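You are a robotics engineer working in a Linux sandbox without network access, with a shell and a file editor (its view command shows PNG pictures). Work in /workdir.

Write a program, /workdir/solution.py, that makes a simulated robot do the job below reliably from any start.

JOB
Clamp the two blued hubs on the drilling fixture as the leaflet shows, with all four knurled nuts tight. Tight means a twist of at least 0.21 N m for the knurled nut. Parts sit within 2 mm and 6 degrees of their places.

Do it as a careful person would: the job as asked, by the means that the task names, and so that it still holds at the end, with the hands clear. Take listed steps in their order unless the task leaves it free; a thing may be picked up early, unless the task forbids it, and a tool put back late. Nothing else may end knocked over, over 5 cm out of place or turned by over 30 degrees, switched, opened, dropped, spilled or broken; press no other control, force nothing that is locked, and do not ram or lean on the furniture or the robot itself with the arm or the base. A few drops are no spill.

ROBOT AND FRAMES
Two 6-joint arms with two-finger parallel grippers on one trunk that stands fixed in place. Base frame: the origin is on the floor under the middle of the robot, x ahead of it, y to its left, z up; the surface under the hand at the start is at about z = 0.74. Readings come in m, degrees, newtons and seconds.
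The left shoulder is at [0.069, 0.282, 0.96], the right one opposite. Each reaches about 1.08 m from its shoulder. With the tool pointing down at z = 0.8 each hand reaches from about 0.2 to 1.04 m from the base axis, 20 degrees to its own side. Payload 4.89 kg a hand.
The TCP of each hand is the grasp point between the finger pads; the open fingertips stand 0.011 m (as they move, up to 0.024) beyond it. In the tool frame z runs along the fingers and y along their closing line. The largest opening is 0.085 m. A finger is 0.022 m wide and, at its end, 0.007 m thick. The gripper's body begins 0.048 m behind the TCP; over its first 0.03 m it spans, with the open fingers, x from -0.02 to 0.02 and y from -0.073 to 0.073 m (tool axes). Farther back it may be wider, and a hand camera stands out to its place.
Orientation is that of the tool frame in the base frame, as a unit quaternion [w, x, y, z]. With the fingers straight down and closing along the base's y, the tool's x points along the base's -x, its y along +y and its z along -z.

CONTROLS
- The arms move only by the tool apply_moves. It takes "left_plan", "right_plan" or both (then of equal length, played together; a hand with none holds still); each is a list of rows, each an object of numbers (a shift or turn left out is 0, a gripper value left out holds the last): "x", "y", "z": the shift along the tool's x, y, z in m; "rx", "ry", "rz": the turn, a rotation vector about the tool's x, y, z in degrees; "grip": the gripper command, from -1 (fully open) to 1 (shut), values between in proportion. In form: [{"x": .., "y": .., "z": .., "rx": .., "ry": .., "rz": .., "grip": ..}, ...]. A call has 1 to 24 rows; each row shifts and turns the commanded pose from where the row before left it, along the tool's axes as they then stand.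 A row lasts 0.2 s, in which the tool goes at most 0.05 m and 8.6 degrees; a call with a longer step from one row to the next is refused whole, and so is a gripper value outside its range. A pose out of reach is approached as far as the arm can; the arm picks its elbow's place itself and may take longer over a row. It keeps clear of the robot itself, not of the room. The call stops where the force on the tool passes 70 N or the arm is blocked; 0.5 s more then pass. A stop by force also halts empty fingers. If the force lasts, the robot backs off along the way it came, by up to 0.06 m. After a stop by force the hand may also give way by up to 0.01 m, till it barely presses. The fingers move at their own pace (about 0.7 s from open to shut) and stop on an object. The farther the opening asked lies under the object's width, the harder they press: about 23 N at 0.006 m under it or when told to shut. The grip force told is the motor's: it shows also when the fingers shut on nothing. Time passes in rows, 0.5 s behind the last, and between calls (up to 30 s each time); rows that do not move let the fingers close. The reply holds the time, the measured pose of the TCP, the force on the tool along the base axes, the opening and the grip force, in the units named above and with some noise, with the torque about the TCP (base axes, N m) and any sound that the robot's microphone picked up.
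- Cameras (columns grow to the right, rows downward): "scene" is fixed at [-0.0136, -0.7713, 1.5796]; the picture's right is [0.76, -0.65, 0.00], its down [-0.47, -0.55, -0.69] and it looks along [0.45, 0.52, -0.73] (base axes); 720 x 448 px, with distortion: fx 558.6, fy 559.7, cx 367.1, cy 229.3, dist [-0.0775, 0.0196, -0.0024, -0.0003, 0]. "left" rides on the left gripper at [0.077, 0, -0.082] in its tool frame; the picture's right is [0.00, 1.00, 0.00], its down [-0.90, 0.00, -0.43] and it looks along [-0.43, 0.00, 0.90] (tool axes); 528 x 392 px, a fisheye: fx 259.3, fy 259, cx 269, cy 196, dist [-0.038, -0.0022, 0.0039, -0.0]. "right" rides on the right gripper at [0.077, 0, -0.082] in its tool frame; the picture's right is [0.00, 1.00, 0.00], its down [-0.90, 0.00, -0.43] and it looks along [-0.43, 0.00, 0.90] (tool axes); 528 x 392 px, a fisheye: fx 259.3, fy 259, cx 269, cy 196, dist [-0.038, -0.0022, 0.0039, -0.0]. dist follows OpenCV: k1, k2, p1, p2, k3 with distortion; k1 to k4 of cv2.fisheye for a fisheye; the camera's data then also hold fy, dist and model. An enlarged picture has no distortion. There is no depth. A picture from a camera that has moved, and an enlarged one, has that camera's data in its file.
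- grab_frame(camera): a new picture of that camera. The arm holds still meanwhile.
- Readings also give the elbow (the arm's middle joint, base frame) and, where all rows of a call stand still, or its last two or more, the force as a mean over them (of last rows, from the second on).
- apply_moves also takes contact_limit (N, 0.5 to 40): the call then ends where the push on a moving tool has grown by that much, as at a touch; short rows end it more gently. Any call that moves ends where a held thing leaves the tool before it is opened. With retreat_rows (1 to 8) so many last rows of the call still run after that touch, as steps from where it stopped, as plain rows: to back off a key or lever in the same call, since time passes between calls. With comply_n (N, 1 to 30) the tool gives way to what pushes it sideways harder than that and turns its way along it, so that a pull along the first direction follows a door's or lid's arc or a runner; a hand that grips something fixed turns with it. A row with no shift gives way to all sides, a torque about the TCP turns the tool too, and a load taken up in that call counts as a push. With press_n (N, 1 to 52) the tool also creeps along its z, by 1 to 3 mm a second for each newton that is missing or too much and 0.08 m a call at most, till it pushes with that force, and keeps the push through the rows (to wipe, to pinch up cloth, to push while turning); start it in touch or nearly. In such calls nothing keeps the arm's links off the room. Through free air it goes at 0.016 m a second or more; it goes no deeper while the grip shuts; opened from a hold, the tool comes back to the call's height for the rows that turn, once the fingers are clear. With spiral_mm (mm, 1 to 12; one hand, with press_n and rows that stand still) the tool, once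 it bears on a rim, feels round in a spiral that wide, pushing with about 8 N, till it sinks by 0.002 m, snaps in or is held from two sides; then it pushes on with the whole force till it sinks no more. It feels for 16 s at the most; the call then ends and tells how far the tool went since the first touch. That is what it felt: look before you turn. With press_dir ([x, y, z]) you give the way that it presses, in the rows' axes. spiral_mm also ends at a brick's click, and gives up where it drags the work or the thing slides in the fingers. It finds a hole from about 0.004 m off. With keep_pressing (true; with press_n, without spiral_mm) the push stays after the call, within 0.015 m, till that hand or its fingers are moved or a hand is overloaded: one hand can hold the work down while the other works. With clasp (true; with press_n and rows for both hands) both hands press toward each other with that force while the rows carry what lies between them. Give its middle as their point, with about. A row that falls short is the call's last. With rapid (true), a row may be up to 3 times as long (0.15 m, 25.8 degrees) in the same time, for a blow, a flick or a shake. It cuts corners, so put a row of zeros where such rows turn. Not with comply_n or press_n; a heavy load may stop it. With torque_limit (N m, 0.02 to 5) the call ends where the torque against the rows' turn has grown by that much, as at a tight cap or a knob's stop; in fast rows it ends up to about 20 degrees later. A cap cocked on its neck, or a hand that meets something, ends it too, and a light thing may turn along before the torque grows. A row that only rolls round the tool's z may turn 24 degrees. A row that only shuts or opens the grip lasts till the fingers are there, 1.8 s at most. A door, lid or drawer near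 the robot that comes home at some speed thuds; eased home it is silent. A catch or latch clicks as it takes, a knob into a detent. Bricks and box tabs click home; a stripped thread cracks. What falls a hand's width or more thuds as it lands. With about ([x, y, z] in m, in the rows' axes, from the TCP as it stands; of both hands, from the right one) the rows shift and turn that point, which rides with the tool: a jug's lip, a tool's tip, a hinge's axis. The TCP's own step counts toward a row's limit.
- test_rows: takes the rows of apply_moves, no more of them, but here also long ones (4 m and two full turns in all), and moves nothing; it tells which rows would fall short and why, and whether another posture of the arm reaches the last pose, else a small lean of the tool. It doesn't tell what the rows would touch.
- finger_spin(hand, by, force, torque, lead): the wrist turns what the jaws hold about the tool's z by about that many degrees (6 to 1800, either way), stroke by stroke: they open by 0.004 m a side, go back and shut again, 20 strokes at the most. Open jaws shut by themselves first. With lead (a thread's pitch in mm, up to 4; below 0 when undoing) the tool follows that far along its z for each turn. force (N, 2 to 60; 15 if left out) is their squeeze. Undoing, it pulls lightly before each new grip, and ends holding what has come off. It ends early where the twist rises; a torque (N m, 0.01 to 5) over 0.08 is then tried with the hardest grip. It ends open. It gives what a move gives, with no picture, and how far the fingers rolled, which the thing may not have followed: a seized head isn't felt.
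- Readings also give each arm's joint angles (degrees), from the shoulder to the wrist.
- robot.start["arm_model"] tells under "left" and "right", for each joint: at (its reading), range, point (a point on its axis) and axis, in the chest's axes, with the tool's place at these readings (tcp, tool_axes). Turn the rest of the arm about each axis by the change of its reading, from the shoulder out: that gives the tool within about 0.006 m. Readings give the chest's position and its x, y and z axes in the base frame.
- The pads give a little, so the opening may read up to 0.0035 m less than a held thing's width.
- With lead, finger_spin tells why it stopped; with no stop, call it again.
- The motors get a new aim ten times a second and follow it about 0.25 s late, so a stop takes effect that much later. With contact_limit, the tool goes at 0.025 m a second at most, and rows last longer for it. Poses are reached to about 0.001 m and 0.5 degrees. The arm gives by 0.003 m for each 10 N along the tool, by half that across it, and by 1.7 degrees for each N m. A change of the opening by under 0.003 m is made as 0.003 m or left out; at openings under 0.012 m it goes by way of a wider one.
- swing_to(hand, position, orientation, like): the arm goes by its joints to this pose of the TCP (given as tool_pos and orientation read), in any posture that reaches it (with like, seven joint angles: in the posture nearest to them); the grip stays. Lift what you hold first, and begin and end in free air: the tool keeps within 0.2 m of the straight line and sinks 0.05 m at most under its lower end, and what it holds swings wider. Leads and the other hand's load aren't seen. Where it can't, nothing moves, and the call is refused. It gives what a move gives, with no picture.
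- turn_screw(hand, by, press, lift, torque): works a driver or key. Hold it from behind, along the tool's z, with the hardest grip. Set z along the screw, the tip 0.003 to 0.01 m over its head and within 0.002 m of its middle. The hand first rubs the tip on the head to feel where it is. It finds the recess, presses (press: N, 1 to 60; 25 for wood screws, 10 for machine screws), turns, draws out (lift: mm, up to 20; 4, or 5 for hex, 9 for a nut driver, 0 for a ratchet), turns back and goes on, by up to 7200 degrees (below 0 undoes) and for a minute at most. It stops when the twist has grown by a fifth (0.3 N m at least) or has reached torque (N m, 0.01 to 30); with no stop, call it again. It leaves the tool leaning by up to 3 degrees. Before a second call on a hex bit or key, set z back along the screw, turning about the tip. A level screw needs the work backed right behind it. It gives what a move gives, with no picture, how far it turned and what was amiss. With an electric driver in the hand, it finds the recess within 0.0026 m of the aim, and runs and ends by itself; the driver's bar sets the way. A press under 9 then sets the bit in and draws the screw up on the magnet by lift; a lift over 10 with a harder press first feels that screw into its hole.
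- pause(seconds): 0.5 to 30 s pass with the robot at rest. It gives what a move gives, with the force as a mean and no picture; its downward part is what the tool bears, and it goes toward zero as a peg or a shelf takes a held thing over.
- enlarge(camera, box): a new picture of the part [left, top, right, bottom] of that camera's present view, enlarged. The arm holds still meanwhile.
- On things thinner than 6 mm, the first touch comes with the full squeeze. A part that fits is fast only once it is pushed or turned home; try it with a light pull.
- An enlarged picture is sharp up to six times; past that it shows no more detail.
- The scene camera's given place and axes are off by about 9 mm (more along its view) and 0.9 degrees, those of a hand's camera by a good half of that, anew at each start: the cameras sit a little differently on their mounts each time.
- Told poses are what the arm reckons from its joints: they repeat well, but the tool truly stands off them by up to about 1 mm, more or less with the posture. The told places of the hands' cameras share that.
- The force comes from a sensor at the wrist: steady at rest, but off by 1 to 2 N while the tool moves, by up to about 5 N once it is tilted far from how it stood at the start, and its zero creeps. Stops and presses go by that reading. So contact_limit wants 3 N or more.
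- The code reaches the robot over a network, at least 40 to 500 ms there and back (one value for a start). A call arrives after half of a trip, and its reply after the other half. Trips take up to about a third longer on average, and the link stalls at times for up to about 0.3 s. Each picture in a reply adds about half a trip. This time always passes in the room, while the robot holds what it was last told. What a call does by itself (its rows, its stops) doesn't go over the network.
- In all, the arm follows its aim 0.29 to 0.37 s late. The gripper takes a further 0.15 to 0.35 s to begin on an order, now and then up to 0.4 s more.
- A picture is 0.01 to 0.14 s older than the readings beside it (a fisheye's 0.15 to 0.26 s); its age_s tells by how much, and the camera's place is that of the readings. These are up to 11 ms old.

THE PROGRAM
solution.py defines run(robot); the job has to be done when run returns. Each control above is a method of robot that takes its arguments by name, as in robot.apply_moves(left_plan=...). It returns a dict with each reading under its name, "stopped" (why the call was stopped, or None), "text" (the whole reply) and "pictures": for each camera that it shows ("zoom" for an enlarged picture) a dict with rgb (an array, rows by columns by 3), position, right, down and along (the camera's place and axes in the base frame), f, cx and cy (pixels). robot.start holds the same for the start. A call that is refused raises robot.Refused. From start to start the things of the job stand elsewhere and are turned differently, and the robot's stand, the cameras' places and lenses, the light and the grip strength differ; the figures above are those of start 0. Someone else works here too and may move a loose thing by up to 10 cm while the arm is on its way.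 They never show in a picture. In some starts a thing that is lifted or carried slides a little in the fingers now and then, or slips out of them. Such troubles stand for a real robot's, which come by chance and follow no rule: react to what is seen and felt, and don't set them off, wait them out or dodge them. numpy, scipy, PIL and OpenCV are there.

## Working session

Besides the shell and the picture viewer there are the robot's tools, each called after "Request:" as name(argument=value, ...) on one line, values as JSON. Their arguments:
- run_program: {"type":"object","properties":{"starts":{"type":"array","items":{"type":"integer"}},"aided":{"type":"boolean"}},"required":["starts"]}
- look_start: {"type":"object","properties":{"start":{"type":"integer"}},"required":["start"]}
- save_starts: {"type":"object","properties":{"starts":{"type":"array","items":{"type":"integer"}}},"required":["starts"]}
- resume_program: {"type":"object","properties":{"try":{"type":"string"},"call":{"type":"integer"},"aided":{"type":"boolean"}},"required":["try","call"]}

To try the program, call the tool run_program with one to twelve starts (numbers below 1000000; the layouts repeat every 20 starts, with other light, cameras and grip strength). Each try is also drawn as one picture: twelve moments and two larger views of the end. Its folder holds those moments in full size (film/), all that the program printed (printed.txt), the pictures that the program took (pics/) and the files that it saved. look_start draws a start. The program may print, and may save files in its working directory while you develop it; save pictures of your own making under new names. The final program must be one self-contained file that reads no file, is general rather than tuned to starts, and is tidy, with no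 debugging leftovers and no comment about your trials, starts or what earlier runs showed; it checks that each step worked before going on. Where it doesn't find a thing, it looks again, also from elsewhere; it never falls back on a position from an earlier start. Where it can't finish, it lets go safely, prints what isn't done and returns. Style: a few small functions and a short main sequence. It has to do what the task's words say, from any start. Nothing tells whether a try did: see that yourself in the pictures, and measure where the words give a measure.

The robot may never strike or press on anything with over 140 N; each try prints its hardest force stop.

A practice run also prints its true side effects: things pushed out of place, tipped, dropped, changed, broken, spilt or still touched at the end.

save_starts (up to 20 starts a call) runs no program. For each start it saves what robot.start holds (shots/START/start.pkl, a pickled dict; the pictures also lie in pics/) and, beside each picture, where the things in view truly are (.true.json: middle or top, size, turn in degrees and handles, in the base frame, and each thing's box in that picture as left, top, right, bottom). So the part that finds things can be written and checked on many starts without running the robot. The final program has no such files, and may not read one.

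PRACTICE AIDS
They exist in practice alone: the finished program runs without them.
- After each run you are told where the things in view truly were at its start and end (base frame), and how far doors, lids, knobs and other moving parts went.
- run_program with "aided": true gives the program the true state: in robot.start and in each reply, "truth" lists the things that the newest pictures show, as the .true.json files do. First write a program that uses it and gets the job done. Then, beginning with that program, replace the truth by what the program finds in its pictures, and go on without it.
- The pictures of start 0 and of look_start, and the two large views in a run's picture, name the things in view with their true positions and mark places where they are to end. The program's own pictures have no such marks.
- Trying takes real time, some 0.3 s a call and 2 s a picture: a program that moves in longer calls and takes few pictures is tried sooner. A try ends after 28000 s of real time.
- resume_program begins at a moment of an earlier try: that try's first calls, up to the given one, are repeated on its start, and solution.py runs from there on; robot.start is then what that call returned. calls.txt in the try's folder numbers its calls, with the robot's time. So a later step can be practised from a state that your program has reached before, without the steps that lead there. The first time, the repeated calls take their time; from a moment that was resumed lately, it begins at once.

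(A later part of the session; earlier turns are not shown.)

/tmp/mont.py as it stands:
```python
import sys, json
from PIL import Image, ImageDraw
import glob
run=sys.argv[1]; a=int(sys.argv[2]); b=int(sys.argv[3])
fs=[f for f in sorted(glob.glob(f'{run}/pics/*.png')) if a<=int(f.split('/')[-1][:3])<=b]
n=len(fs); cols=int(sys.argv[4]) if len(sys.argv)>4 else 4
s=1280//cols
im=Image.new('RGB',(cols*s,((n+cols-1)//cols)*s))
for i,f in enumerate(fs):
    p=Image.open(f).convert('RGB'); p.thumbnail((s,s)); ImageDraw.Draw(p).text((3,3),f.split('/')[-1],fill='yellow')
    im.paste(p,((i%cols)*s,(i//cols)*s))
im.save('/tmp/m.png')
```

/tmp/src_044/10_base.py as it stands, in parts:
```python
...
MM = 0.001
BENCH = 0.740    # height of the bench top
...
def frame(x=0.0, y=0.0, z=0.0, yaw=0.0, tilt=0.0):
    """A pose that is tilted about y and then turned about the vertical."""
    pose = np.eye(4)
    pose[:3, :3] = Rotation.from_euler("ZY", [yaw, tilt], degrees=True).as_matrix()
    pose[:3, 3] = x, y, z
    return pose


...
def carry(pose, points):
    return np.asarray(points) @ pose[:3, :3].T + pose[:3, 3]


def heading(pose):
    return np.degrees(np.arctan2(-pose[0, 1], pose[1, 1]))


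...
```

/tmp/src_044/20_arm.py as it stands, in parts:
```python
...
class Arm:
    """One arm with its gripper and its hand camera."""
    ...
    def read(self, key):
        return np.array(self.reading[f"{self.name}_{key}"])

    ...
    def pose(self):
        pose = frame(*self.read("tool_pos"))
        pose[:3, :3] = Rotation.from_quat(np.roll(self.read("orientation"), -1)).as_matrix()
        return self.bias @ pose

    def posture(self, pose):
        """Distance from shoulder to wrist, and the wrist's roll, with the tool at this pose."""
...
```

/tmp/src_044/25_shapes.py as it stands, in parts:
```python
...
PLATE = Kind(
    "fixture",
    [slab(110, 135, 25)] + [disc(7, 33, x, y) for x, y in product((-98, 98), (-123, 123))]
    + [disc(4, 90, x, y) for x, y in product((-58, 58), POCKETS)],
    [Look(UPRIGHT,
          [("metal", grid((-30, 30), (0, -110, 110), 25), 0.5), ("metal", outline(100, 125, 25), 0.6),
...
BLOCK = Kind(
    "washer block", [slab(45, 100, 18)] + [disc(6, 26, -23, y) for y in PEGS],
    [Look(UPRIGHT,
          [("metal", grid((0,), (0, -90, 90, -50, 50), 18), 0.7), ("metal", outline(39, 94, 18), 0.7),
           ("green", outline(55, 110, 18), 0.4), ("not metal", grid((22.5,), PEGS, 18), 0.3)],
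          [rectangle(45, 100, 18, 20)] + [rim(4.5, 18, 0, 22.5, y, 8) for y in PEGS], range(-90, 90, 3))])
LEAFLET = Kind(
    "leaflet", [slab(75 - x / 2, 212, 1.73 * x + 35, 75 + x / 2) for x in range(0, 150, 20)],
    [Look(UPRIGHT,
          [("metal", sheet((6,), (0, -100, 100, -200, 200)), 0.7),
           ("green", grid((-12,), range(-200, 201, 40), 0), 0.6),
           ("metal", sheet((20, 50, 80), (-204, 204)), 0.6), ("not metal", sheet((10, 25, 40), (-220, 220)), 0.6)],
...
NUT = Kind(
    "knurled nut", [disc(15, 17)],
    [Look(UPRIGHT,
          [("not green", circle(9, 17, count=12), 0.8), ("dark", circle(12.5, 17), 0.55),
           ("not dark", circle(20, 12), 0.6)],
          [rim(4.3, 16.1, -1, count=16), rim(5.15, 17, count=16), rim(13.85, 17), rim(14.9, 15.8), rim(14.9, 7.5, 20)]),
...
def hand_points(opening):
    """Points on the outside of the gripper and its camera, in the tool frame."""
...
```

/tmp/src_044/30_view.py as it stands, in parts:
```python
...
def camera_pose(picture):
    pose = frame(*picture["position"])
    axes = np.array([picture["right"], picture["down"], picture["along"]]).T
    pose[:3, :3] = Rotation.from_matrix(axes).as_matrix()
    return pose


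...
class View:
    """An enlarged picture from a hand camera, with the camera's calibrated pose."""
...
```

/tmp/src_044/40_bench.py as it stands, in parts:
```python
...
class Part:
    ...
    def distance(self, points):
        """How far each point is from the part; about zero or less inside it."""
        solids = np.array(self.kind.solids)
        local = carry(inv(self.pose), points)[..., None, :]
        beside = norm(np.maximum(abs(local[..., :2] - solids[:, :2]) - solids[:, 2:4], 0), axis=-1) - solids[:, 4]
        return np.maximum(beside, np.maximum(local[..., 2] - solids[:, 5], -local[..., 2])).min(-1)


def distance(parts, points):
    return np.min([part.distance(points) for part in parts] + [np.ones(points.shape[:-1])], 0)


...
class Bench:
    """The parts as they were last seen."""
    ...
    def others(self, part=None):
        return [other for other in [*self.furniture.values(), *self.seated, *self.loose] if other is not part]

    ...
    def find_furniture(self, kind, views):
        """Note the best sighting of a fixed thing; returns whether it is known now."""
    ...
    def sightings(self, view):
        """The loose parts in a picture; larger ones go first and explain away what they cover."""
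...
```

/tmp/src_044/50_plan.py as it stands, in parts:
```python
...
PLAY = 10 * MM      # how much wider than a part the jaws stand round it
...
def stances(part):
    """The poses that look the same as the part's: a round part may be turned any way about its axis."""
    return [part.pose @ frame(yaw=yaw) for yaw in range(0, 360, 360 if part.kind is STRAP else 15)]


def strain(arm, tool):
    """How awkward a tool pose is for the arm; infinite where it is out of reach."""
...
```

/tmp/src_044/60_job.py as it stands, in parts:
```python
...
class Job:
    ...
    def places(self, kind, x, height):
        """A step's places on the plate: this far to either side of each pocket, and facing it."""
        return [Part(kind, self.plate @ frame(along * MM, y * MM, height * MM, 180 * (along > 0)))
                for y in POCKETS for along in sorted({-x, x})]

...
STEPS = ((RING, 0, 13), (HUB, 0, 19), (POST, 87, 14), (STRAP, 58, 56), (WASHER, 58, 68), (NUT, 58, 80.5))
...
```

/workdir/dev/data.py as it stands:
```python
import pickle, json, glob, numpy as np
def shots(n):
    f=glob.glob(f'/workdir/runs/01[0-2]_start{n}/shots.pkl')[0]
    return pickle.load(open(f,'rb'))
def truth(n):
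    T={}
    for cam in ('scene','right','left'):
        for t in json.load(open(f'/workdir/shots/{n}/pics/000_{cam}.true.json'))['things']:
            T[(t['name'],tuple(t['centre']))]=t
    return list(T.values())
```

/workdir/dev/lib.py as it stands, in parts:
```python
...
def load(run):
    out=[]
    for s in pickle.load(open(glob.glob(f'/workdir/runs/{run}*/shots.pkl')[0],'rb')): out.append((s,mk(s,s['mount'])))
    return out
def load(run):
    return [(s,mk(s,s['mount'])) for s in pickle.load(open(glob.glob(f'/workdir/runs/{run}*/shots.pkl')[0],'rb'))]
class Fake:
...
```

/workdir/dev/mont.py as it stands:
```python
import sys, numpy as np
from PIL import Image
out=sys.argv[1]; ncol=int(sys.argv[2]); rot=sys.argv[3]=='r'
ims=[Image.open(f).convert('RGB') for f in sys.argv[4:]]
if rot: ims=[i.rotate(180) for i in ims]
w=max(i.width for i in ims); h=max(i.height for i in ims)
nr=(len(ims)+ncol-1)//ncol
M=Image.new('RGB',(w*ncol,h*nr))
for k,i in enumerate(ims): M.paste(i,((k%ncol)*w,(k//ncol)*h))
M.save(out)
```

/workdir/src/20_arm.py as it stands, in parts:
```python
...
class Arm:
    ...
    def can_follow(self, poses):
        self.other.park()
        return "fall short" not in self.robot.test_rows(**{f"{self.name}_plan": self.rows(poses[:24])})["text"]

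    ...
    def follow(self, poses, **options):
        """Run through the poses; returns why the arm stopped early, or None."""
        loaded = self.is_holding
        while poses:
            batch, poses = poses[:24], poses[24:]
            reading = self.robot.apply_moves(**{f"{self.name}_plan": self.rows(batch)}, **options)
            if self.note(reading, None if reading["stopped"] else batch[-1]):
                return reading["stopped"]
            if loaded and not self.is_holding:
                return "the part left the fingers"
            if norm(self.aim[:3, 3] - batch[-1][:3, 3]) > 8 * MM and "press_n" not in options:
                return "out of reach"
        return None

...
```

```bash
cd /workdir; cat src/10_base.py src/30_view.py
```

```text
"""Clamp the two hubs on the drilling fixture, in the order of the leaflet.

The hand cameras are calibrated on the fixture and survey the bench. Then the nest rings, hubs, heel posts,
straps, washers and nuts are put on one by one, each checked by touch and by sight, and the nuts are tightened.

Lengths are in metres, angles in degrees and poses are 4x4 matrices in the base frame.
A part's own frame lies in the middle of its underside, with z up; a strap's x points to its nose.
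"""
from contextlib import contextmanager, suppress
from dataclasses import dataclass, field, replace
from functools import cached_property, lru_cache
from itertools import product

import cv2
import numpy as np
from numpy.linalg import inv, norm
from scipy.ndimage import map_coordinates
from scipy.optimize import least_squares
from scipy.spatial.transform import Rotation

MM = 0.001
BENCH = 0.740    # height of the bench top


class Trouble(Exception):
    """A step did not work out."""


# ---------------------------------------------------------------- geometry

def frame(x=0.0, y=0.0, z=0.0, yaw=0.0, tilt=0.0):
    """A pose that is tilted about y and then turned about the vertical."""
    pose = np.eye(4)
    pose[:3, :3] = Rotation.from_euler("ZY", [yaw, tilt], degrees=True).as_matrix()
    pose[:3, 3] = x, y, z
    return pose


def nudge(step):
    """The pose for a shift and a rotation vector (radians), given as six numbers."""
    pose = frame(*step[:3])
    pose[:3, :3] = Rotation.from_rotvec(step[3:6]).as_matrix()
    return pose


def raised(pose, height):
    return frame(z=height) @ pose


def at_height(pose, height):
    return raised(pose, height - pose[2, 3])


def spun(pose, angle):
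    """The pose, turned about the vertical through its own origin."""
    return frame(*pose[:3, 3], angle) @ frame(*-pose[:3, 3]) @ pose


def carry(pose, points):
    return np.asarray(points) @ pose[:3, :3].T + pose[:3, 3]


def heading(pose):
    return np.degrees(np.arctan2(-pose[0, 1], pose[1, 1]))


def wrap(angle):
    return (angle + 180) % 360 - 180


def unit(vectors):
    return vectors / np.maximum(norm(vectors, axis=-1, keepdims=True), 1e-12)


def gap(pose, other):
    """Level distance between two poses."""
    return norm(pose[:2, 3] - other[:2, 3])


def fingertip(opening):
    """How far the fingertips stand beyond the TCP; they swing out as the jaws close."""
    return np.sqrt(0.0575 ** 2 - (opening / 2 - 0.0055) ** 2) - 0.033


FINGERS_DOWN = frame(tilt=180)
# ---------------------------------------------------------------- pictures

def camera_pose(picture):
    pose = frame(*picture["position"])
    axes = np.array([picture["right"], picture["down"], picture["along"]]).T
    pose[:3, :3] = Rotation.from_matrix(axes).as_matrix()
    return pose


def ramp(values, zero, one):
    return np.clip((values - zero) / (one - zero), 0, 1)


def blur(image, sigma):
    return cv2.GaussianBlur(image, (0, 0), sigma)


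class View:
    """An enlarged picture from a hand camera, with the camera's calibrated pose."""

    def __init__(self, picture, tool, opening, mount, bias):
        self.rgb = picture["rgb"].astype(np.float32)
        self.size = np.array(self.rgb.shape[1::-1])
        self.focal, self.centre = picture["f"], np.array([picture["cx"], picture["cy"]])
        self.tool, self.opening = tool, opening
        self.told = bias @ camera_pose(picture)
        self.pose = self.told @ mount

    def pixels(self, points):
        local = (points - self.pose[:3, 3]) @ self.pose[:3, :3]
        return self.focal * local[..., :2] / np.maximum(local[..., 2:], 1e-3) + self.centre

    def rays(self, pixels):
        flat = (pixels - self.centre) / self.focal
        return np.concatenate([flat, np.ones_like(flat[..., :1])], -1) @ self.pose[:3, :3].T

    def ground(self, pixels, height):
        """Where the rays through these pixels meet a level plane."""
        rays = self.rays(pixels)
        return self.pose[:3, 3] + rays * (height - self.pose[2, 3]) / np.minimum(rays[..., 2:], -0.05)

    def shows(self, points):
        """Whether the points lie in the picture and not behind the gripper."""
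        pixels = self.pixels(points)
        shown = ((pixels > 2) & (pixels < self.size - 3)).all(-1)
        eye = carry(inv(self.tool), self.pose[:3, 3])
        rays = carry(inv(self.tool), points) - eye
        for x in (12 * MM, 0.0, -12 * MM):
            share = (x - eye[0]) / np.minimum(rays[..., 0], -1e-6)
            y, z = eye[1] + share * rays[..., 1], eye[2] + share * rays[..., 2]
            finger = (abs(y) > self.opening / 2 - 1.5 * MM) & (z < fingertip(self.opening) + 2.5 * MM)
            shown &= ~((share < 1) & (finger | (z < -35 * MM)))
        return shown

    def steep(self, point):
        """Whether the camera looks down on the point steeply enough to trust what it misses."""
        return unit(self.pose[:3, 3] - point)[2] > 0.82

    def sample(self, image, points):
        column, row = np.moveaxis(np.clip(self.pixels(points) + 0.5, 0, self.size - 1).astype(int), -1, 0)
        return image[row, column]

    @cached_property
    def tones(self):
        """How much each pixel is of each colour, with the bench's green mat as the white balance."""
        logs = np.log(blur(self.rgb, 1.0) + 3)
        mat = (logs[..., 1] > logs[..., 0] + 0.12) & (logs[..., 1] > logs[..., 2] + 0.09) & (logs[..., 1] > 4)
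        reference = np.median(logs[mat], 0) if mat.mean() > 0.03 else np.log([84, 108, 84])
        red, light, blue = np.moveaxis(logs - reference - [0.26, 0, 0.26], -1, 0)
        warm, rosy = red - blue, red - light
        plain = ramp(abs(warm), 0.4, 0.25)
        green = ramp(light - (red + blue) / 2, 0.09, 0.18) * plain
        tones = {"green": green,
                 "metal": (1 - green) * plain * ramp(light, -0.45, -0.2),
                 "dark": (1 - green) * plain * ramp(light, 0.2, -0.05),
                 "brass": ramp(warm, 0.35, 0.6) * ramp(rosy, -0.05, 0.05) * ramp(light, -0.5, -0.25),
                 "blue": ramp(warm, -0.15, -0.35),
                 "red": ramp(rosy, 0.03, 0.3) * ramp(light - blue, 0.45, 0.25)}
        tones.update({f"not {name}": 1 - tone for name, tone in tones.items()})
        grid = np.dstack(np.meshgrid(*map(np.arange, self.size)))
        shown = self.shows(self.pose[:3, 3] + self.rays(grid))
        return {name: np.where(shown, tone, np.nan).astype(np.float32) for name, tone in tones.items()}

    @cached_property
    def slopes(self):
        """The gradients of brightness, greenness and warmth, as complex numbers."""
        channels = self.rgb @ np.array([[1, 1, 1], [-1.2, 2.4, -1.2], [1, 0, -1]], np.float32).T
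        rows, columns = np.gradient(blur(channels, max(0.9, self.focal / 900)), axis=(0, 1))
        return columns + 1j * rows

    @cached_property
    def grain(self):
        """Each pixel's edge direction with its angle doubled; near length one on a clear edge."""
        sigma = max(0.8, self.focal / 900)
        doubled = (self.slopes ** 2).sum(-1)
        energy = blur((abs(self.slopes) ** 2).sum(-1), sigma)
        return (blur(doubled.real, sigma) + 1j * blur(doubled.imag, sigma)) / (energy + 5 * np.median(energy))

    def project(self, edges, pose):
        """The edge points that can be seen with their shape at this pose: index, pixel and normal."""
        points, along, facing = carry(pose, edges[:, 0]), edges[:, 1] @ pose[:3, :3].T, edges[:, 2] @ pose[:3, :3].T
        seen = np.flatnonzero(self.shows(points) & (((self.pose[:3, 3] - points) * facing).sum(-1) > 0))
        pixels = self.pixels(points[seen])
        return seen, pixels, unit(self.pixels(points[seen] + along[seen] * MM) - pixels) @ [[0, 1], [-1, 0]]

    def agreement(self, edges, pose, shifts=np.zeros(3)):
        """How well the picture's edges run along those of the shape: about 0 by chance, 1 at best."""
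        seen, _, normals = self.project(edges, pose)
        grain = self.sample(self.grain, carry(pose, edges[seen, 0]) + shifts[..., None, :])
        return (grain * (normals @ [1, -1j]) ** 2).real.sum(-1) / max(len(seen), 0.3 * len(edges))

    def snap(self, pixels, normals, reach):
        """For each pixel, the clearest edge point within reach along its normal."""
        offsets = np.linspace(-reach, reach, int(4 * reach) + 3)
        columns, rows = np.moveaxis(pixels[:, None] + normals[:, None] * offsets[:, None], -1, 0)
        slopes = [map_coordinates(self.slopes[..., c], [rows, columns], order=1, mode="nearest") for c in range(3)]
        strength = norm((np.array(slopes) * (normals @ [1, -1j])[:, None]).real, axis=0)
        peaks = (strength[:, 1:-1] >= strength[:, :-2]) & (strength[:, 1:-1] >= strength[:, 2:])
        rated = peaks * strength[:, 1:-1] * np.exp(-(offsets[1:-1] / reach) ** 2)
        best = rated.argmax(1) + 1
        before, peak, after = (strength[np.arange(len(best)), best + k] for k in (-1, 0, 1))
        fine = np.clip(0.5 * (after - before) / np.maximum(2 * peak - before - after, 1e-6), -1, 1)
        found = offsets[best] + fine * (offsets[1] - offsets[0])
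        return pixels + normals * found[:, None], ramp(rated.max(1), 0, 3 * np.median(abs(self.slopes[::8, ::8])) + 1)


def fit(views, edges, where, slack, reaches):
    """Fit a shape's edges to the pictures.

    where(numbers, view) gives the shape's pose; the numbers start at zero and are expected to stay
    within slack. The search for edges narrows through reaches (millimetres). Returns the numbers.
    """
    numbers = np.zeros(len(slack))
    for reach in reaches:
        matches = []
        for view in views:
            pose = where(numbers * slack, view)
            seen, pixels, normals = view.project(edges, pose)
            span = max(1.5, reach * MM * view.focal / norm(pose[:3, 3] - view.pose[:3, 3]))
            found, weight = view.snap(pixels, normals, span)
            matches.append((view, edges[seen, 0], found, normals * weight[:, None] * 4 / span))

        def misses(guess):
            apart = [((view.pixels(carry(where(guess * slack, view), points)) - found) * normals).sum(-1)
                     for view, points, found, normals in matches]
            return np.concatenate(apart + [guess])

        numbers = least_squares(misses, numbers, loss="soft_l1", max_nfev=15).x
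    return numbers * slack


def tone_score(views, marks, spots, turned):
    """Rate places for a thing by its colours; returns the places that pass, and their scores."""
    scores = np.ones(len(spots))
    for tone, points, least in marks:
        values = np.hstack([view.sample(view.tones[tone], spots[:, None] + carry(turned, points)) for view in views])
        share = np.nansum(values, 1) / np.maximum(np.isfinite(values).sum(1), 0.75 * values.shape[1])
        spots, scores = spots[share > least], (scores * share)[share > least]
    return spots, scores


def scan(view, look, most=8):
    """The places where a thing's colours fit best, as (score, pose)."""
    step = 2 + len(look.yaws) // 20
    pixels = step * np.argwhere(view.tones["not green"][::step, ::step] > 0.5)[:, ::-1]
    rest = raised(look.rest, BENCH)
    anchor = look.marks[0][1][0]
    seeds = view.ground(pixels, carry(rest, anchor)[2])
    table = []
    for yaw in look.yaws:
        turned = frame(yaw=yaw) @ rest
        spots, scores = tone_score([view], look.marks, seeds - carry(turned, anchor), turned)
        table.append(np.c_[scores, spots[:, :2], np.full(len(spots), yaw)])
    table, found = np.vstack(table), []
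    while len(table) and len(found) < most:
        score, x, y, yaw = table[table[:, 0].argmax()]
        found.append((score, frame(x, y, yaw=yaw) @ rest))
        table = table[norm(table[:, 1:3] - (x, y), axis=1) > 15 * MM]
    return found


def trace(views, look, rest, shifts):
    """For each turn of a thing on ground of any colour, its best shift from this pose, as (rating, pose)."""
    marks = [mark for mark in look.marks if mark[0] not in ("green", "not metal")]
    tone, anchor = marks[0][0], marks[0][1][0]
    shifts, _ = tone_score(views, [(tone, anchor[None], 0.5)], shifts, rest)
    pivot = frame(*carry(rest, anchor))
    for yaw in look.yaws if len(shifts) else ():
        turned = pivot @ frame(yaw=yaw) @ inv(pivot) @ rest
        passed, scores = tone_score(views, marks, shifts, turned)
        if len(passed):
            passed = passed[scores > 0.6 * scores.max()]
            ratings = np.mean([view.agreement(look.edges, turned, passed) for view in views], 0)
            yield ratings.max() / look.clarity, frame(*passed[ratings.argmax()]) @ turned


def align(view, edges, pose, turns):
    """Of the poses within a few millimetres and these turns, the one that fits the picture's edges best."""
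    shifts = grid(np.linspace(-6, 6, 21), np.linspace(-6, 6, 21), 0)
    ratings = np.array([view.agreement(edges, spun(pose, turn), shifts) for turn in turns])
    turn, shift = np.unravel_index(ratings.argmax(), ratings.shape)
    return frame(*shifts[shift]) @ spun(pose, turns[turn])


def refine(view, look, pose, edges, reaches):
    """Slide and turn a resting thing's pose onto its edges in the picture."""
    def where(numbers, _=None):
        return frame(*numbers[:2]) @ spun(pose, numbers[2])

    return where(fit([view], edges, where, [5 * MM, 5 * MM, 8 if len(look.yaws) > 1 else 1e-6], reaches))
```

```bash
cd /workdir; cat > /tmp/off148.py <<'E'
exec(open('/workdir/dev/lib.py').read())
import json
R=Fake(8)
arms=[Arm(R,'right'),Arm(R,'left')]; arms[0].other,arms[1].other=arms[::-1]
def pic(run,n,arm,opening=0.085):
    d=json.load(open(f'/workdir/runs/{run}/pics/{n:03d}_zoom.json')); d['rgb']=np.array(Image.open(f'/workdir/runs/{run}/pics/{n:03d}_zoom.png').convert('RGB'))
    return View(d,camera_pose(d)@inv(arm.camera),opening,np.eye(4),np.eye(4))
B=Bench()
B.furniture[PLATE]=Part(PLATE,frame(0.795,-0.1,BENCH))
print(B.find_furniture(LEAFLET,[pic('044_start148',6,arms[0])]), B.furniture[LEAFLET].pose[:3,3], heading(B.furniture[LEAFLET].pose))
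B.find_furniture(BLOCK,[pic('044_start148',57,arms[1]),pic('044_start148',59,arms[1])])
J=Job.__new__(Job); J.bench=B
for kind,x,h in STEPS[:-1]: B.seated+=J.places(kind,x,h)
B.wanted=[NUT]
for n in (529,531,533):
    v=pic('044_start148',n,arms[1]); print([(p.middle,p.quality) for p in B.sightings(v)])
E
python3 /tmp/off148.py
```

```text
True [ 1.035 -0.186  0.74 ] 6.770850823388605
[(array([ 0.943, -0.044,  0.748]), np.float64(0.9178140308324573))]
[(array([ 0.955, -0.046,  0.748]), np.float64(0.8864278895600578))]
[(array([ 0.952, -0.034,  0.748]), np.float64(0.9215254584811581))]
```

```bash
cd /workdir; cat >> /tmp/off148.py <<'E'
nut=Part(NUT,frame(0.95,-0.041,BENCH)); B.loose=[nut]
pl=J.places(NUT,58,73.2)
E
cat > /tmp/t1.py <<'E'
exec(open('/tmp/off148.py').read())
for extra in ([],[pl[0],pl[2],pl[3]]):
  print('seated nuts',[p.middle for p in extra])
  things=B.others(nut)+extra
  for g in NUT.grips[:7]:
    for st in stances(nut):
        tool=st@g.tool
        s=[strain(a,tool) for a in arms]
        if min(s)<np.inf:
            pts=carry(tool,np.vstack([hand_points(g.width),hand_points(g.width+PLAY)]))
            d=[(t.distance(pts).min()/MM,t.kind.name) for t in things]
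            print(g.lean,round(heading(st)),np.round(s,1),round(min(d)[0],1),min(d)[1],[round(a.posture(tool)[0],3) for a in arms])
E
python3 /tmp/t1.py
```

```text
True [ 1.035 -0.186  0.74 ] 6.770850823388605
[(array([ 0.943, -0.044,  0.748]), np.float64(0.9178140308324573))]
[(array([ 0.955, -0.046,  0.748]), np.float64(0.8864278895600578))]
[(array([ 0.952, -0.034,  0.748]), np.float64(0.9215254584811581))]
seated nuts []
30 120 [ inf 13.3] -6.0 heel post [np.float64(0.851), np.float64(0.796)]
30 135 [inf 10.] 0.0 strap [np.float64(0.82), np.float64(0.783)]
30 150 [12.7  9. ] 3.5 strap [np.float64(0.793), np.float64(0.779)]
30 165 [6.7 inf] -3.0 fixture [np.float64(0.771), np.float64(0.783)]
30 180 [ 2.5 12.8] -1.7 washer [np.float64(0.755), np.float64(0.794)]
30 -150 [1.9 inf] 0.0 strap [np.float64(0.744), np.float64(0.836)]
30 -135 [1.6 inf] -1.4 heel post [np.float64(0.751), np.float64(0.864)]
30 -120 [5.3 inf] -1.0 heel post [np.float64(0.765), np.float64(0.896)]
30 -105 [11.4  inf] 0.0 strap [np.float64(0.787), np.float64(0.93)]
-30 0 [ 0.6 11.1] -7.7 hub [np.float64(0.755), np.float64(0.794)]
-30 15 [ 0. inf] -3.2 hub [np.float64(0.745), np.float64(0.812)]
-30 30 [ 0. inf] 0.0 strap [np.float64(0.744), np.float64(0.836)]
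-30 45 [0.1 inf] -1.4 heel post [np.float64(0.751), np.float64(0.864)]
-30 60 [4.3 inf] -1.0 heel post [np.float64(0.765), np.float64(0.896)]
-30 75 [10.7  inf] 0.0 strap [np.float64(0.787), np.float64(0.93)]
-30 -60 [ inf 12.1] -6.0 heel post [np.float64(0.851), np.float64(0.796)]
-30 -45 [inf 8.4] 0.0 strap [np.float64(0.82), np.float64(0.783)]
-30 -30 [11.6  7. ] 3.5 strap [np.float64(0.793), np.float64(0.779)]
-30 -15 [5.2 7.9] -8.8 hub [np.float64(0.771), np.float64(0.783)]
55 105 [inf 5.8] -0.1 heel post [np.float64(0.915), np.float64(0.784)]
55 120 [inf 1.5] -7.5 heel post [np.float64(0.858), np.float64(0.758)]
55 135 [inf 1.8] -5.0 heel post [np.float64(0.814), np.float64(0.741)]
55 150 [3.9 inf] -8.3 heel post [np.float64(0.778), np.float64(0.734)]
55 165 [1.7 inf] -11.9 hub [np.float64(0.746), np.float64(0.741)]
55 180 [2.  1.9] -11.9 hub [np.float64(0.719), np.float64(0.761)]
55 -165 [inf 6.6] -6.6 hub [np.float64(0.703), np.float64(0.789)]
55 -150 [ 2. inf] -8.0 heel post [np.float64(0.7), np.float64(0.823)]
55 -135 [1.7 inf] -5.6 hub [np.float64(0.71), np.float64(0.86)]
55 -120 [1.4 inf] -5.3 heel post [np.float64(0.729), np.float64(0.908)]
55 -105 [ 1. inf] 0.0 fixture [np.float64(0.757), np.float64(0.967)]
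55 -90 [11.4  inf] 0.4 fixture [np.float64(0.798), np.float64(1.026)]
-35 0 [0.  6.6] -12.1 hub [np.float64(0.741), np.float64(0.781)]
-35 15 [ 0. inf] -5.7 hub [np.float64(0.73), np.float64(0.801)]
-35 30 [ 0. inf] -2.9 heel post [np.float64(0.728), np.float64(0.828)]
-35 45 [0.1 inf] -6.2 heel post [np.float64(0.736), np.float64(0.861)]
-35 60 [0.1 inf] -4.5 heel post [np.float64(0.752), np.float64(0.898)]
-35 75 [7.4 inf] -2.2 heel post [np.float64(0.777), np.float64(0.937)]
-35 -60 [inf 7.5] -6.6 heel post [np.float64(0.852), np.float64(0.782)]
-35 -45 [inf 3.4] -2.9 heel post [np.float64(0.816), np.float64(0.768)]
-35 -30 [8.6 1.8] -0.3 heel post [np.float64(0.785), np.float64(0.763)]
-35 -15 [1.3 2.9] -12.6 hub [np.float64(0.76), np.float64(0.767)]
seated nuts [array([ 0.737, -0.165,  0.822]), array([ 0.737, -0.035,  0.822]), array([ 0.853, -0.035,  0.822])]
30 120 [ inf 13.3] -6.0 heel post [np.float64(0.851), np.float64(0.796)]
30 135 [inf 10.] -1.1 knurled nut [np.float64(0.82), np.float64(0.783)]
30 150 [12.7  9. ] 3.5 strap [np.float64(0.793), np.float64(0.779)]
30 165 [6.7 inf] -4.5 knurled nut [np.float64(0.771), np.float64(0.783)]
30 180 [ 2.5 12.8] -1.7 washer [np.float64(0.755), np.float64(0.794)]
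30 -150 [1.9 inf] 0.0 strap [np.float64(0.744), np.float64(0.836)]
30 -135 [1.6 inf] -6.8 knurled nut [np.float64(0.751), np.float64(0.864)]
30 -120 [5.3 inf] -1.0 heel post [np.float64(0.765), np.float64(0.896)]
30 -105 [11.4  inf] 0.0 strap [np.float64(0.787), np.float64(0.93)]
-30 0 [ 0.6 11.1] -7.7 hub [np.float64(0.755), np.float64(0.794)]
-30 15 [ 0. inf] -3.2 hub [np.float64(0.745), np.float64(0.812)]
-30 30 [ 0. inf] 0.0 strap [np.float64(0.744), np.float64(0.836)]
-30 45 [0.1 inf] -6.8 knurled nut [np.float64(0.751), np.float64(0.864)]
-30 60 [4.3 inf] -1.0 heel post [np.float64(0.765), np.float64(0.896)]
-30 75 [10.7  inf] 0.0 strap [np.float64(0.787), np.float64(0.93)]
-30 -60 [ inf 12.1] -6.0 heel post [np.float64(0.851), np.float64(0.796)]
-30 -45 [inf 8.4] -1.1 knurled nut [np.float64(0.82), np.float64(0.783)]
-30 -30 [11.6  7. ] 3.5 strap [np.float64(0.793), np.float64(0.779)]
-30 -15 [5.2 7.9] -8.8 hub [np.float64(0.771), np.float64(0.783)]
55 105 [inf 5.8] -0.1 heel post [np.float64(0.915), np.float64(0.784)]
55 120 [inf 1.5] -7.5 heel post [np.float64(0.858), np.float64(0.758)]
55 135 [inf 1.8] -7.7 knurled nut [np.float64(0.814), np.float64(0.741)]
55 150 [3.9 inf] -8.3 heel post [np.float64(0.778), np.float64(0.734)]
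55 165 [1.7 inf] -11.9 hub [np.float64(0.746), np.float64(0.741)]
55 180 [2.  1.9] -11.9 hub [np.float64(0.719), np.float64(0.761)]
55 -165 [inf 6.6] -6.6 hub [np.float64(0.703), np.float64(0.789)]
55 -150 [ 2. inf] -8.0 heel post [np.float64(0.7), np.float64(0.823)]
55 -135 [1.7 inf] -8.4 knurled nut [np.float64(0.71), np.float64(0.86)]
55 -120 [1.4 inf] -5.3 heel post [np.float64(0.729), np.float64(0.908)]
55 -105 [ 1. inf] 0.0 fixture [np.float64(0.757), np.float64(0.967)]
55 -90 [11.4  inf] 0.4 fixture [np.float64(0.798), np.float64(1.026)]
-35 0 [0.  6.6] -12.1 hub [np.float64(0.741), np.float64(0.781)]
-35 15 [ 0. inf] -5.7 hub [np.float64(0.73), np.float64(0.801)]
-35 30 [ 0. inf] -5.2 knurled nut [np.float64(0.728), np.float64(0.828)]
-35 45 [0.1 inf] -6.2 heel post [np.float64(0.736), np.float64(0.861)]
-35 60 [0.1 inf] -4.5 heel post [np.float64(0.752), np.float64(0.898)]
-35 75 [7.4 inf] -2.2 heel post [np.float64(0.777), np.float64(0.937)]
-35 -60 [inf 7.5] -6.6 heel post [np.float64(0.852), np.float64(0.782)]
-35 -45 [inf 3.4] -5.2 knurled nut [np.float64(0.816), np.float64(0.768)]
-35 -30 [8.6 1.8] -1.9 knurled nut [np.float64(0.785), np.float64(0.763)]
-35 -15 [1.3 2.9] -12.6 hub [np.float64(0.76), np.float64(0.767)]
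```

```bash
cd /workdir; ls dev; awk '{t=$2; d=t-p; p=t; printf "%s %s(%0.1f) %s\n",$1,$2,d,$4}' runs/044_start151/calls.txt | sed -n '100,330p' | tr '\n' ';' | sed 's/apply_moves/m/g; s/enlarge/E/g; s/test_rows/t/g'; ls runs/044_start151/pics | grep png | tr '\n' ' ' | sed 's/_zoom.png//g'
```

```text
base.py
build.sh
cal.pkl
data.py
final.py
lib.py
mont.py
sum.sh
tail.py
vis.py
100 197.8(2.3) m;101 199.4(1.6) m;102 199.6(0.2) E;103 199.9(0.3) t;104 203.1(3.2) m;105 204.1(1.0) m;106 204.3(0.2) E;107 206.0(1.7) m;108 206.1(0.1) E;109 208.9(2.8) m;110 210.5(1.6) m;111 210.8(0.3) t;112 212.6(1.8) m;113 214.7(2.1) pause;114 216.1(1.4) m;115 217.6(1.5) m;116 219.2(1.6) m;117 221.0(1.8) m;118 221.2(0.2) E;119 223.0(1.8) m;120 226.8(3.8) m;121 227.0(0.2) E;122 230.9(3.9) m;123 231.0(0.1) E;124 234.9(3.9) m;125 235.1(0.2) E;126 236.0(0.9) t;127 240.4(4.4) m;128 242.7(2.3) m;129 242.8(0.1) E;130 244.6(1.8) m;131 244.7(0.1) E;132 247.7(3.0) m;133 249.3(1.6) m;134 249.6(0.3) t;135 255.3(5.7) m;136 257.4(2.1) m;137 257.6(0.2) E;138 259.0(1.4) m;139 263.4(4.4) m;140 265.7(2.3) m;141 267.3(1.6) m;142 267.4(0.1) E;143 268.1(0.7) t;144 270.5(2.4) m;145 271.9(1.4) m;146 272.1(0.2) E;147 274.3(2.2) m;148 274.4(0.1) E;149 276.9(2.5) m;150 278.4(1.5) m;151 278.6(0.2) t;152 281.0(2.4) m;153 281.1(0.1) E;154 283.2(2.1) m;155 286.0(2.8) m;156 287.8(1.8) m;157 289.4(1.6) m;158 289.6(0.2) E;159 295.6(6.0) m;160 295.7(0.1) t;161 300.5(4.8) m;162 302.2(1.7) m;163 302.3(0.1) E;164 304.6(2.3) m;165 304.7(0.1) E;166 307.3(2.6) m;167 308.9(1.6) m;168 309.1(0.2) t;169 310.7(1.6) m;170 312.8(2.1) pause;171 314.4(1.6) m;172 315.9(1.5) m;173 317.5(1.6) m;174 321.1(3.6) m;175 321.2(0.1) E;176 325.2(4.0) m;177 325.3(0.1) E;178 329.2(3.9) m;179 329.3(0.1) E;180 330.6(1.3) m;181 334.0(3.4) m;182 334.1(0.1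) E;183 336.5(2.4) m;184 340.9(4.4) m;185 341.0(0.1) E;186 344.9(3.9) m;187 345.1(0.2) E;188 349.0(3.9) m;189 349.1(0.1) E;190 355.9(6.8) t;191 359.3(3.4) m;192 361.3(2.0) m;193 361.5(0.2) E;194 363.6(2.1) m;195 363.7(0.1) E;196 366.7(3.0) m;197 368.1(1.4) m;198 368.3(0.2) t;199 374.0(5.7) m;200 376.0(2.0) m;201 376.1(0.1) E;202 378.2(2.1) m;203 381.2(3.0) m;204 383.0(1.8) m;205 384.7(1.7) m;206 384.8(0.1) E;207 385.2(0.4) t;208 390.9(5.7) m;209 392.9(2.0) m;210 393.9(1.0) m;211 394.0(0.1) E;212 396.3(2.3) m;213 396.4(0.1) E;214 398.4(2.0) m;215 400.0(1.6) m;216 400.4(0.4) t;217 406.1(5.7) m;218 408.7(2.6) m;219 408.8(0.1) E;220 411.2(2.4) m;221 413.1(1.9) m;222 416.0(2.9) m;223 417.4(1.4) m;224 419.0(1.6) m;225 419.1(0.1) E;226 421.3(2.2) m;227 424.7(3.4) m;228 424.9(0.2) E;229 428.0(3.1) m;230 430.1(2.1) m;231 430.2(0.1) E;232 432.5(2.3) m;233 433.9(1.4) m;234 434.0(0.1) E;235 440.2(6.2) m;236 442.1(1.9) m;237 445.7(3.6) m;238 445.8(0.1) E;239 448.7(2.9) m;240 450.7(2.0) m;241 450.9(0.2) E;242 453.0(2.1) m;243 454.6(1.6) m;244 454.7(0.1) E;245 456.5(1.8) m;246 459.4(2.9) m;247 459.5(0.1) E;248 463.0(3.5) m;249 465.1(2.1) m;250 465.2(0.1) E;251 467.1(1.9) m;252 468.9(1.8) m;253 469.0(0.1) E;254 473.5(4.5) m;255 474.5(1.0) m;256 478.1(3.6) m;257 478.2(0.1) E;258 481.2(3.0) m;259 485.6(4.4) m;260 485.8(0.2) E;261 489.7(3.9) m;262 489.8(0.1) E;263 493.7(3.9) m;264 493.9(0.2) E;265 498.6(4.7) t;266 501.8(3.2) m;267 503.6(1.8) m;268 503.8(0.2) E;269 505.9(2.1) m;270 506.0(0.1) E;271 508.0(2.0) m;272 509.4(1.4) m;273 509.7(0.3) t;274 515.4(5.7) m;275 517.0(1.6) m;276 517.2(0.2) E;277 519.6(2.4) m;278 521.1(1.5) m;279 527.0(5.9) m;280 529.2(2.2) m;281 529.3(0.1) E;282 531.7(2.4) m;283 533.3(1.6) m;284 543.9(10.6) m;285 546.1(2.2) m;286 546.2(0.1) E;287 548.4(2.2) m;288 549.7(1.3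) m;289 556.7(7.0) m;290 559.0(2.3) m;291 561.1(2.1) pause;292 561.4(0.3) t;293 567.1(5.7) m;294 568.3(1.2) m;295 569.9(1.6) m;296 571.6(1.7) m;297 572.8(1.2) m;298 574.2(1.4) m;299 576.1(1.9) m;300 577.7(1.6) m;301 582.7(5.0) m;302 582.9(0.2) E;303 584.7(1.8) m;304 589.1(4.4) m;305 589.2(0.1) E;306 593.1(3.9) m;307 593.3(0.2) E;308 597.2(3.9) m;309 597.3(0.1) E;310 601.9(4.6) t;311 604.8(2.9) m;312 606.6(1.8) m;313 606.7(0.1) E;314 608.8(2.1) m;315 609.0(0.2) E;316 610.9(1.9) m;317 612.4(1.5) m;318 612.7(0.3) t;319 618.4(5.7) m;320 622.6(4.2) m;321 622.8(0.2) E;322 624.8(2.0) m;323 627.6(2.8) m;324 629.4(1.8) m;325 631.1(1.7) m;326 631.2(0.1) E;327 637.0(5.8) m;328 638.4(1.4) m;329 638.5(0.1) t;330 642.1(3.6) m;000_left.png 000_right.png 000_scene.png 003 006 008 011 013 016 018 021 023 026 028 031 033 038 040 043 045 048 050 053 057 059 062 064 069 072 079 085 089 092 099 105 111 113 119 124 129 131 142 146 148 151 155 157 164 170 174 176 182 187 193 195 206 208 210 214 217 219 222 226 228 235 240 246 248 254 261 264 267 270 275 278 281 284 288 291 295 298 301 303 307 309 316 321 327 344 347 349 351 356 358 364 369 376 378 383 389 393 396 401 406 410 412 417 424 428 430 436 442 447 449 456 462 466 468 474 479 483 485 493 498 502 504 511 516 521 523 528 533 556 558 564 569 592 594 599 604 628 630 636 641 719 778 837 896 
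```

View /workdir/runs/044_start151/film.png

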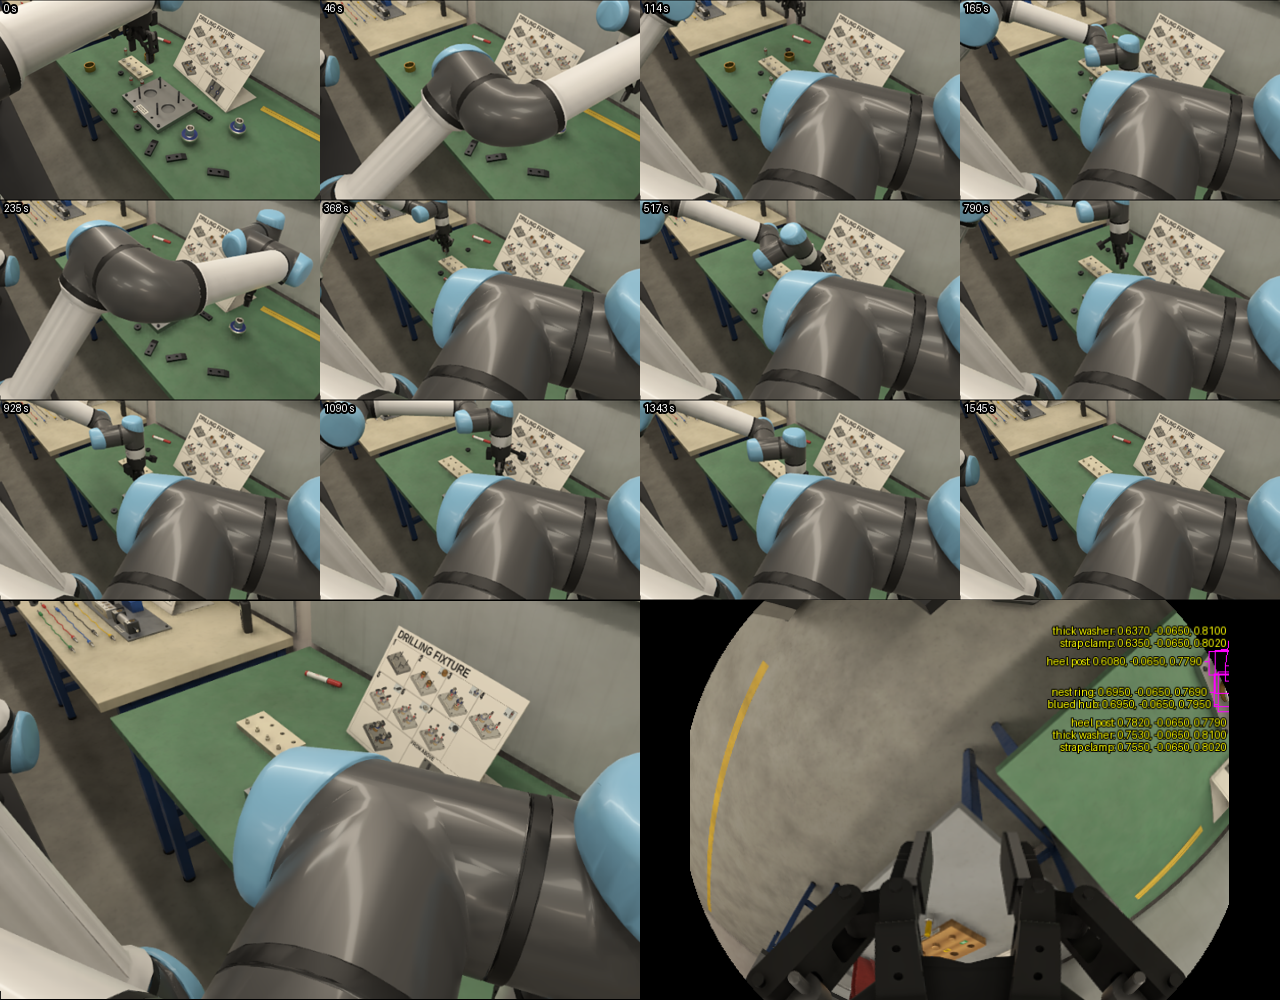

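```bash
cd /workdir; python3 /tmp/mont.py runs/044_start151 111 235 6; cp /tmp/m.png /tmp/m1.png; python3 /tmp/mont.py runs/044_start151 240 370 6
```

```text
(no output)
```

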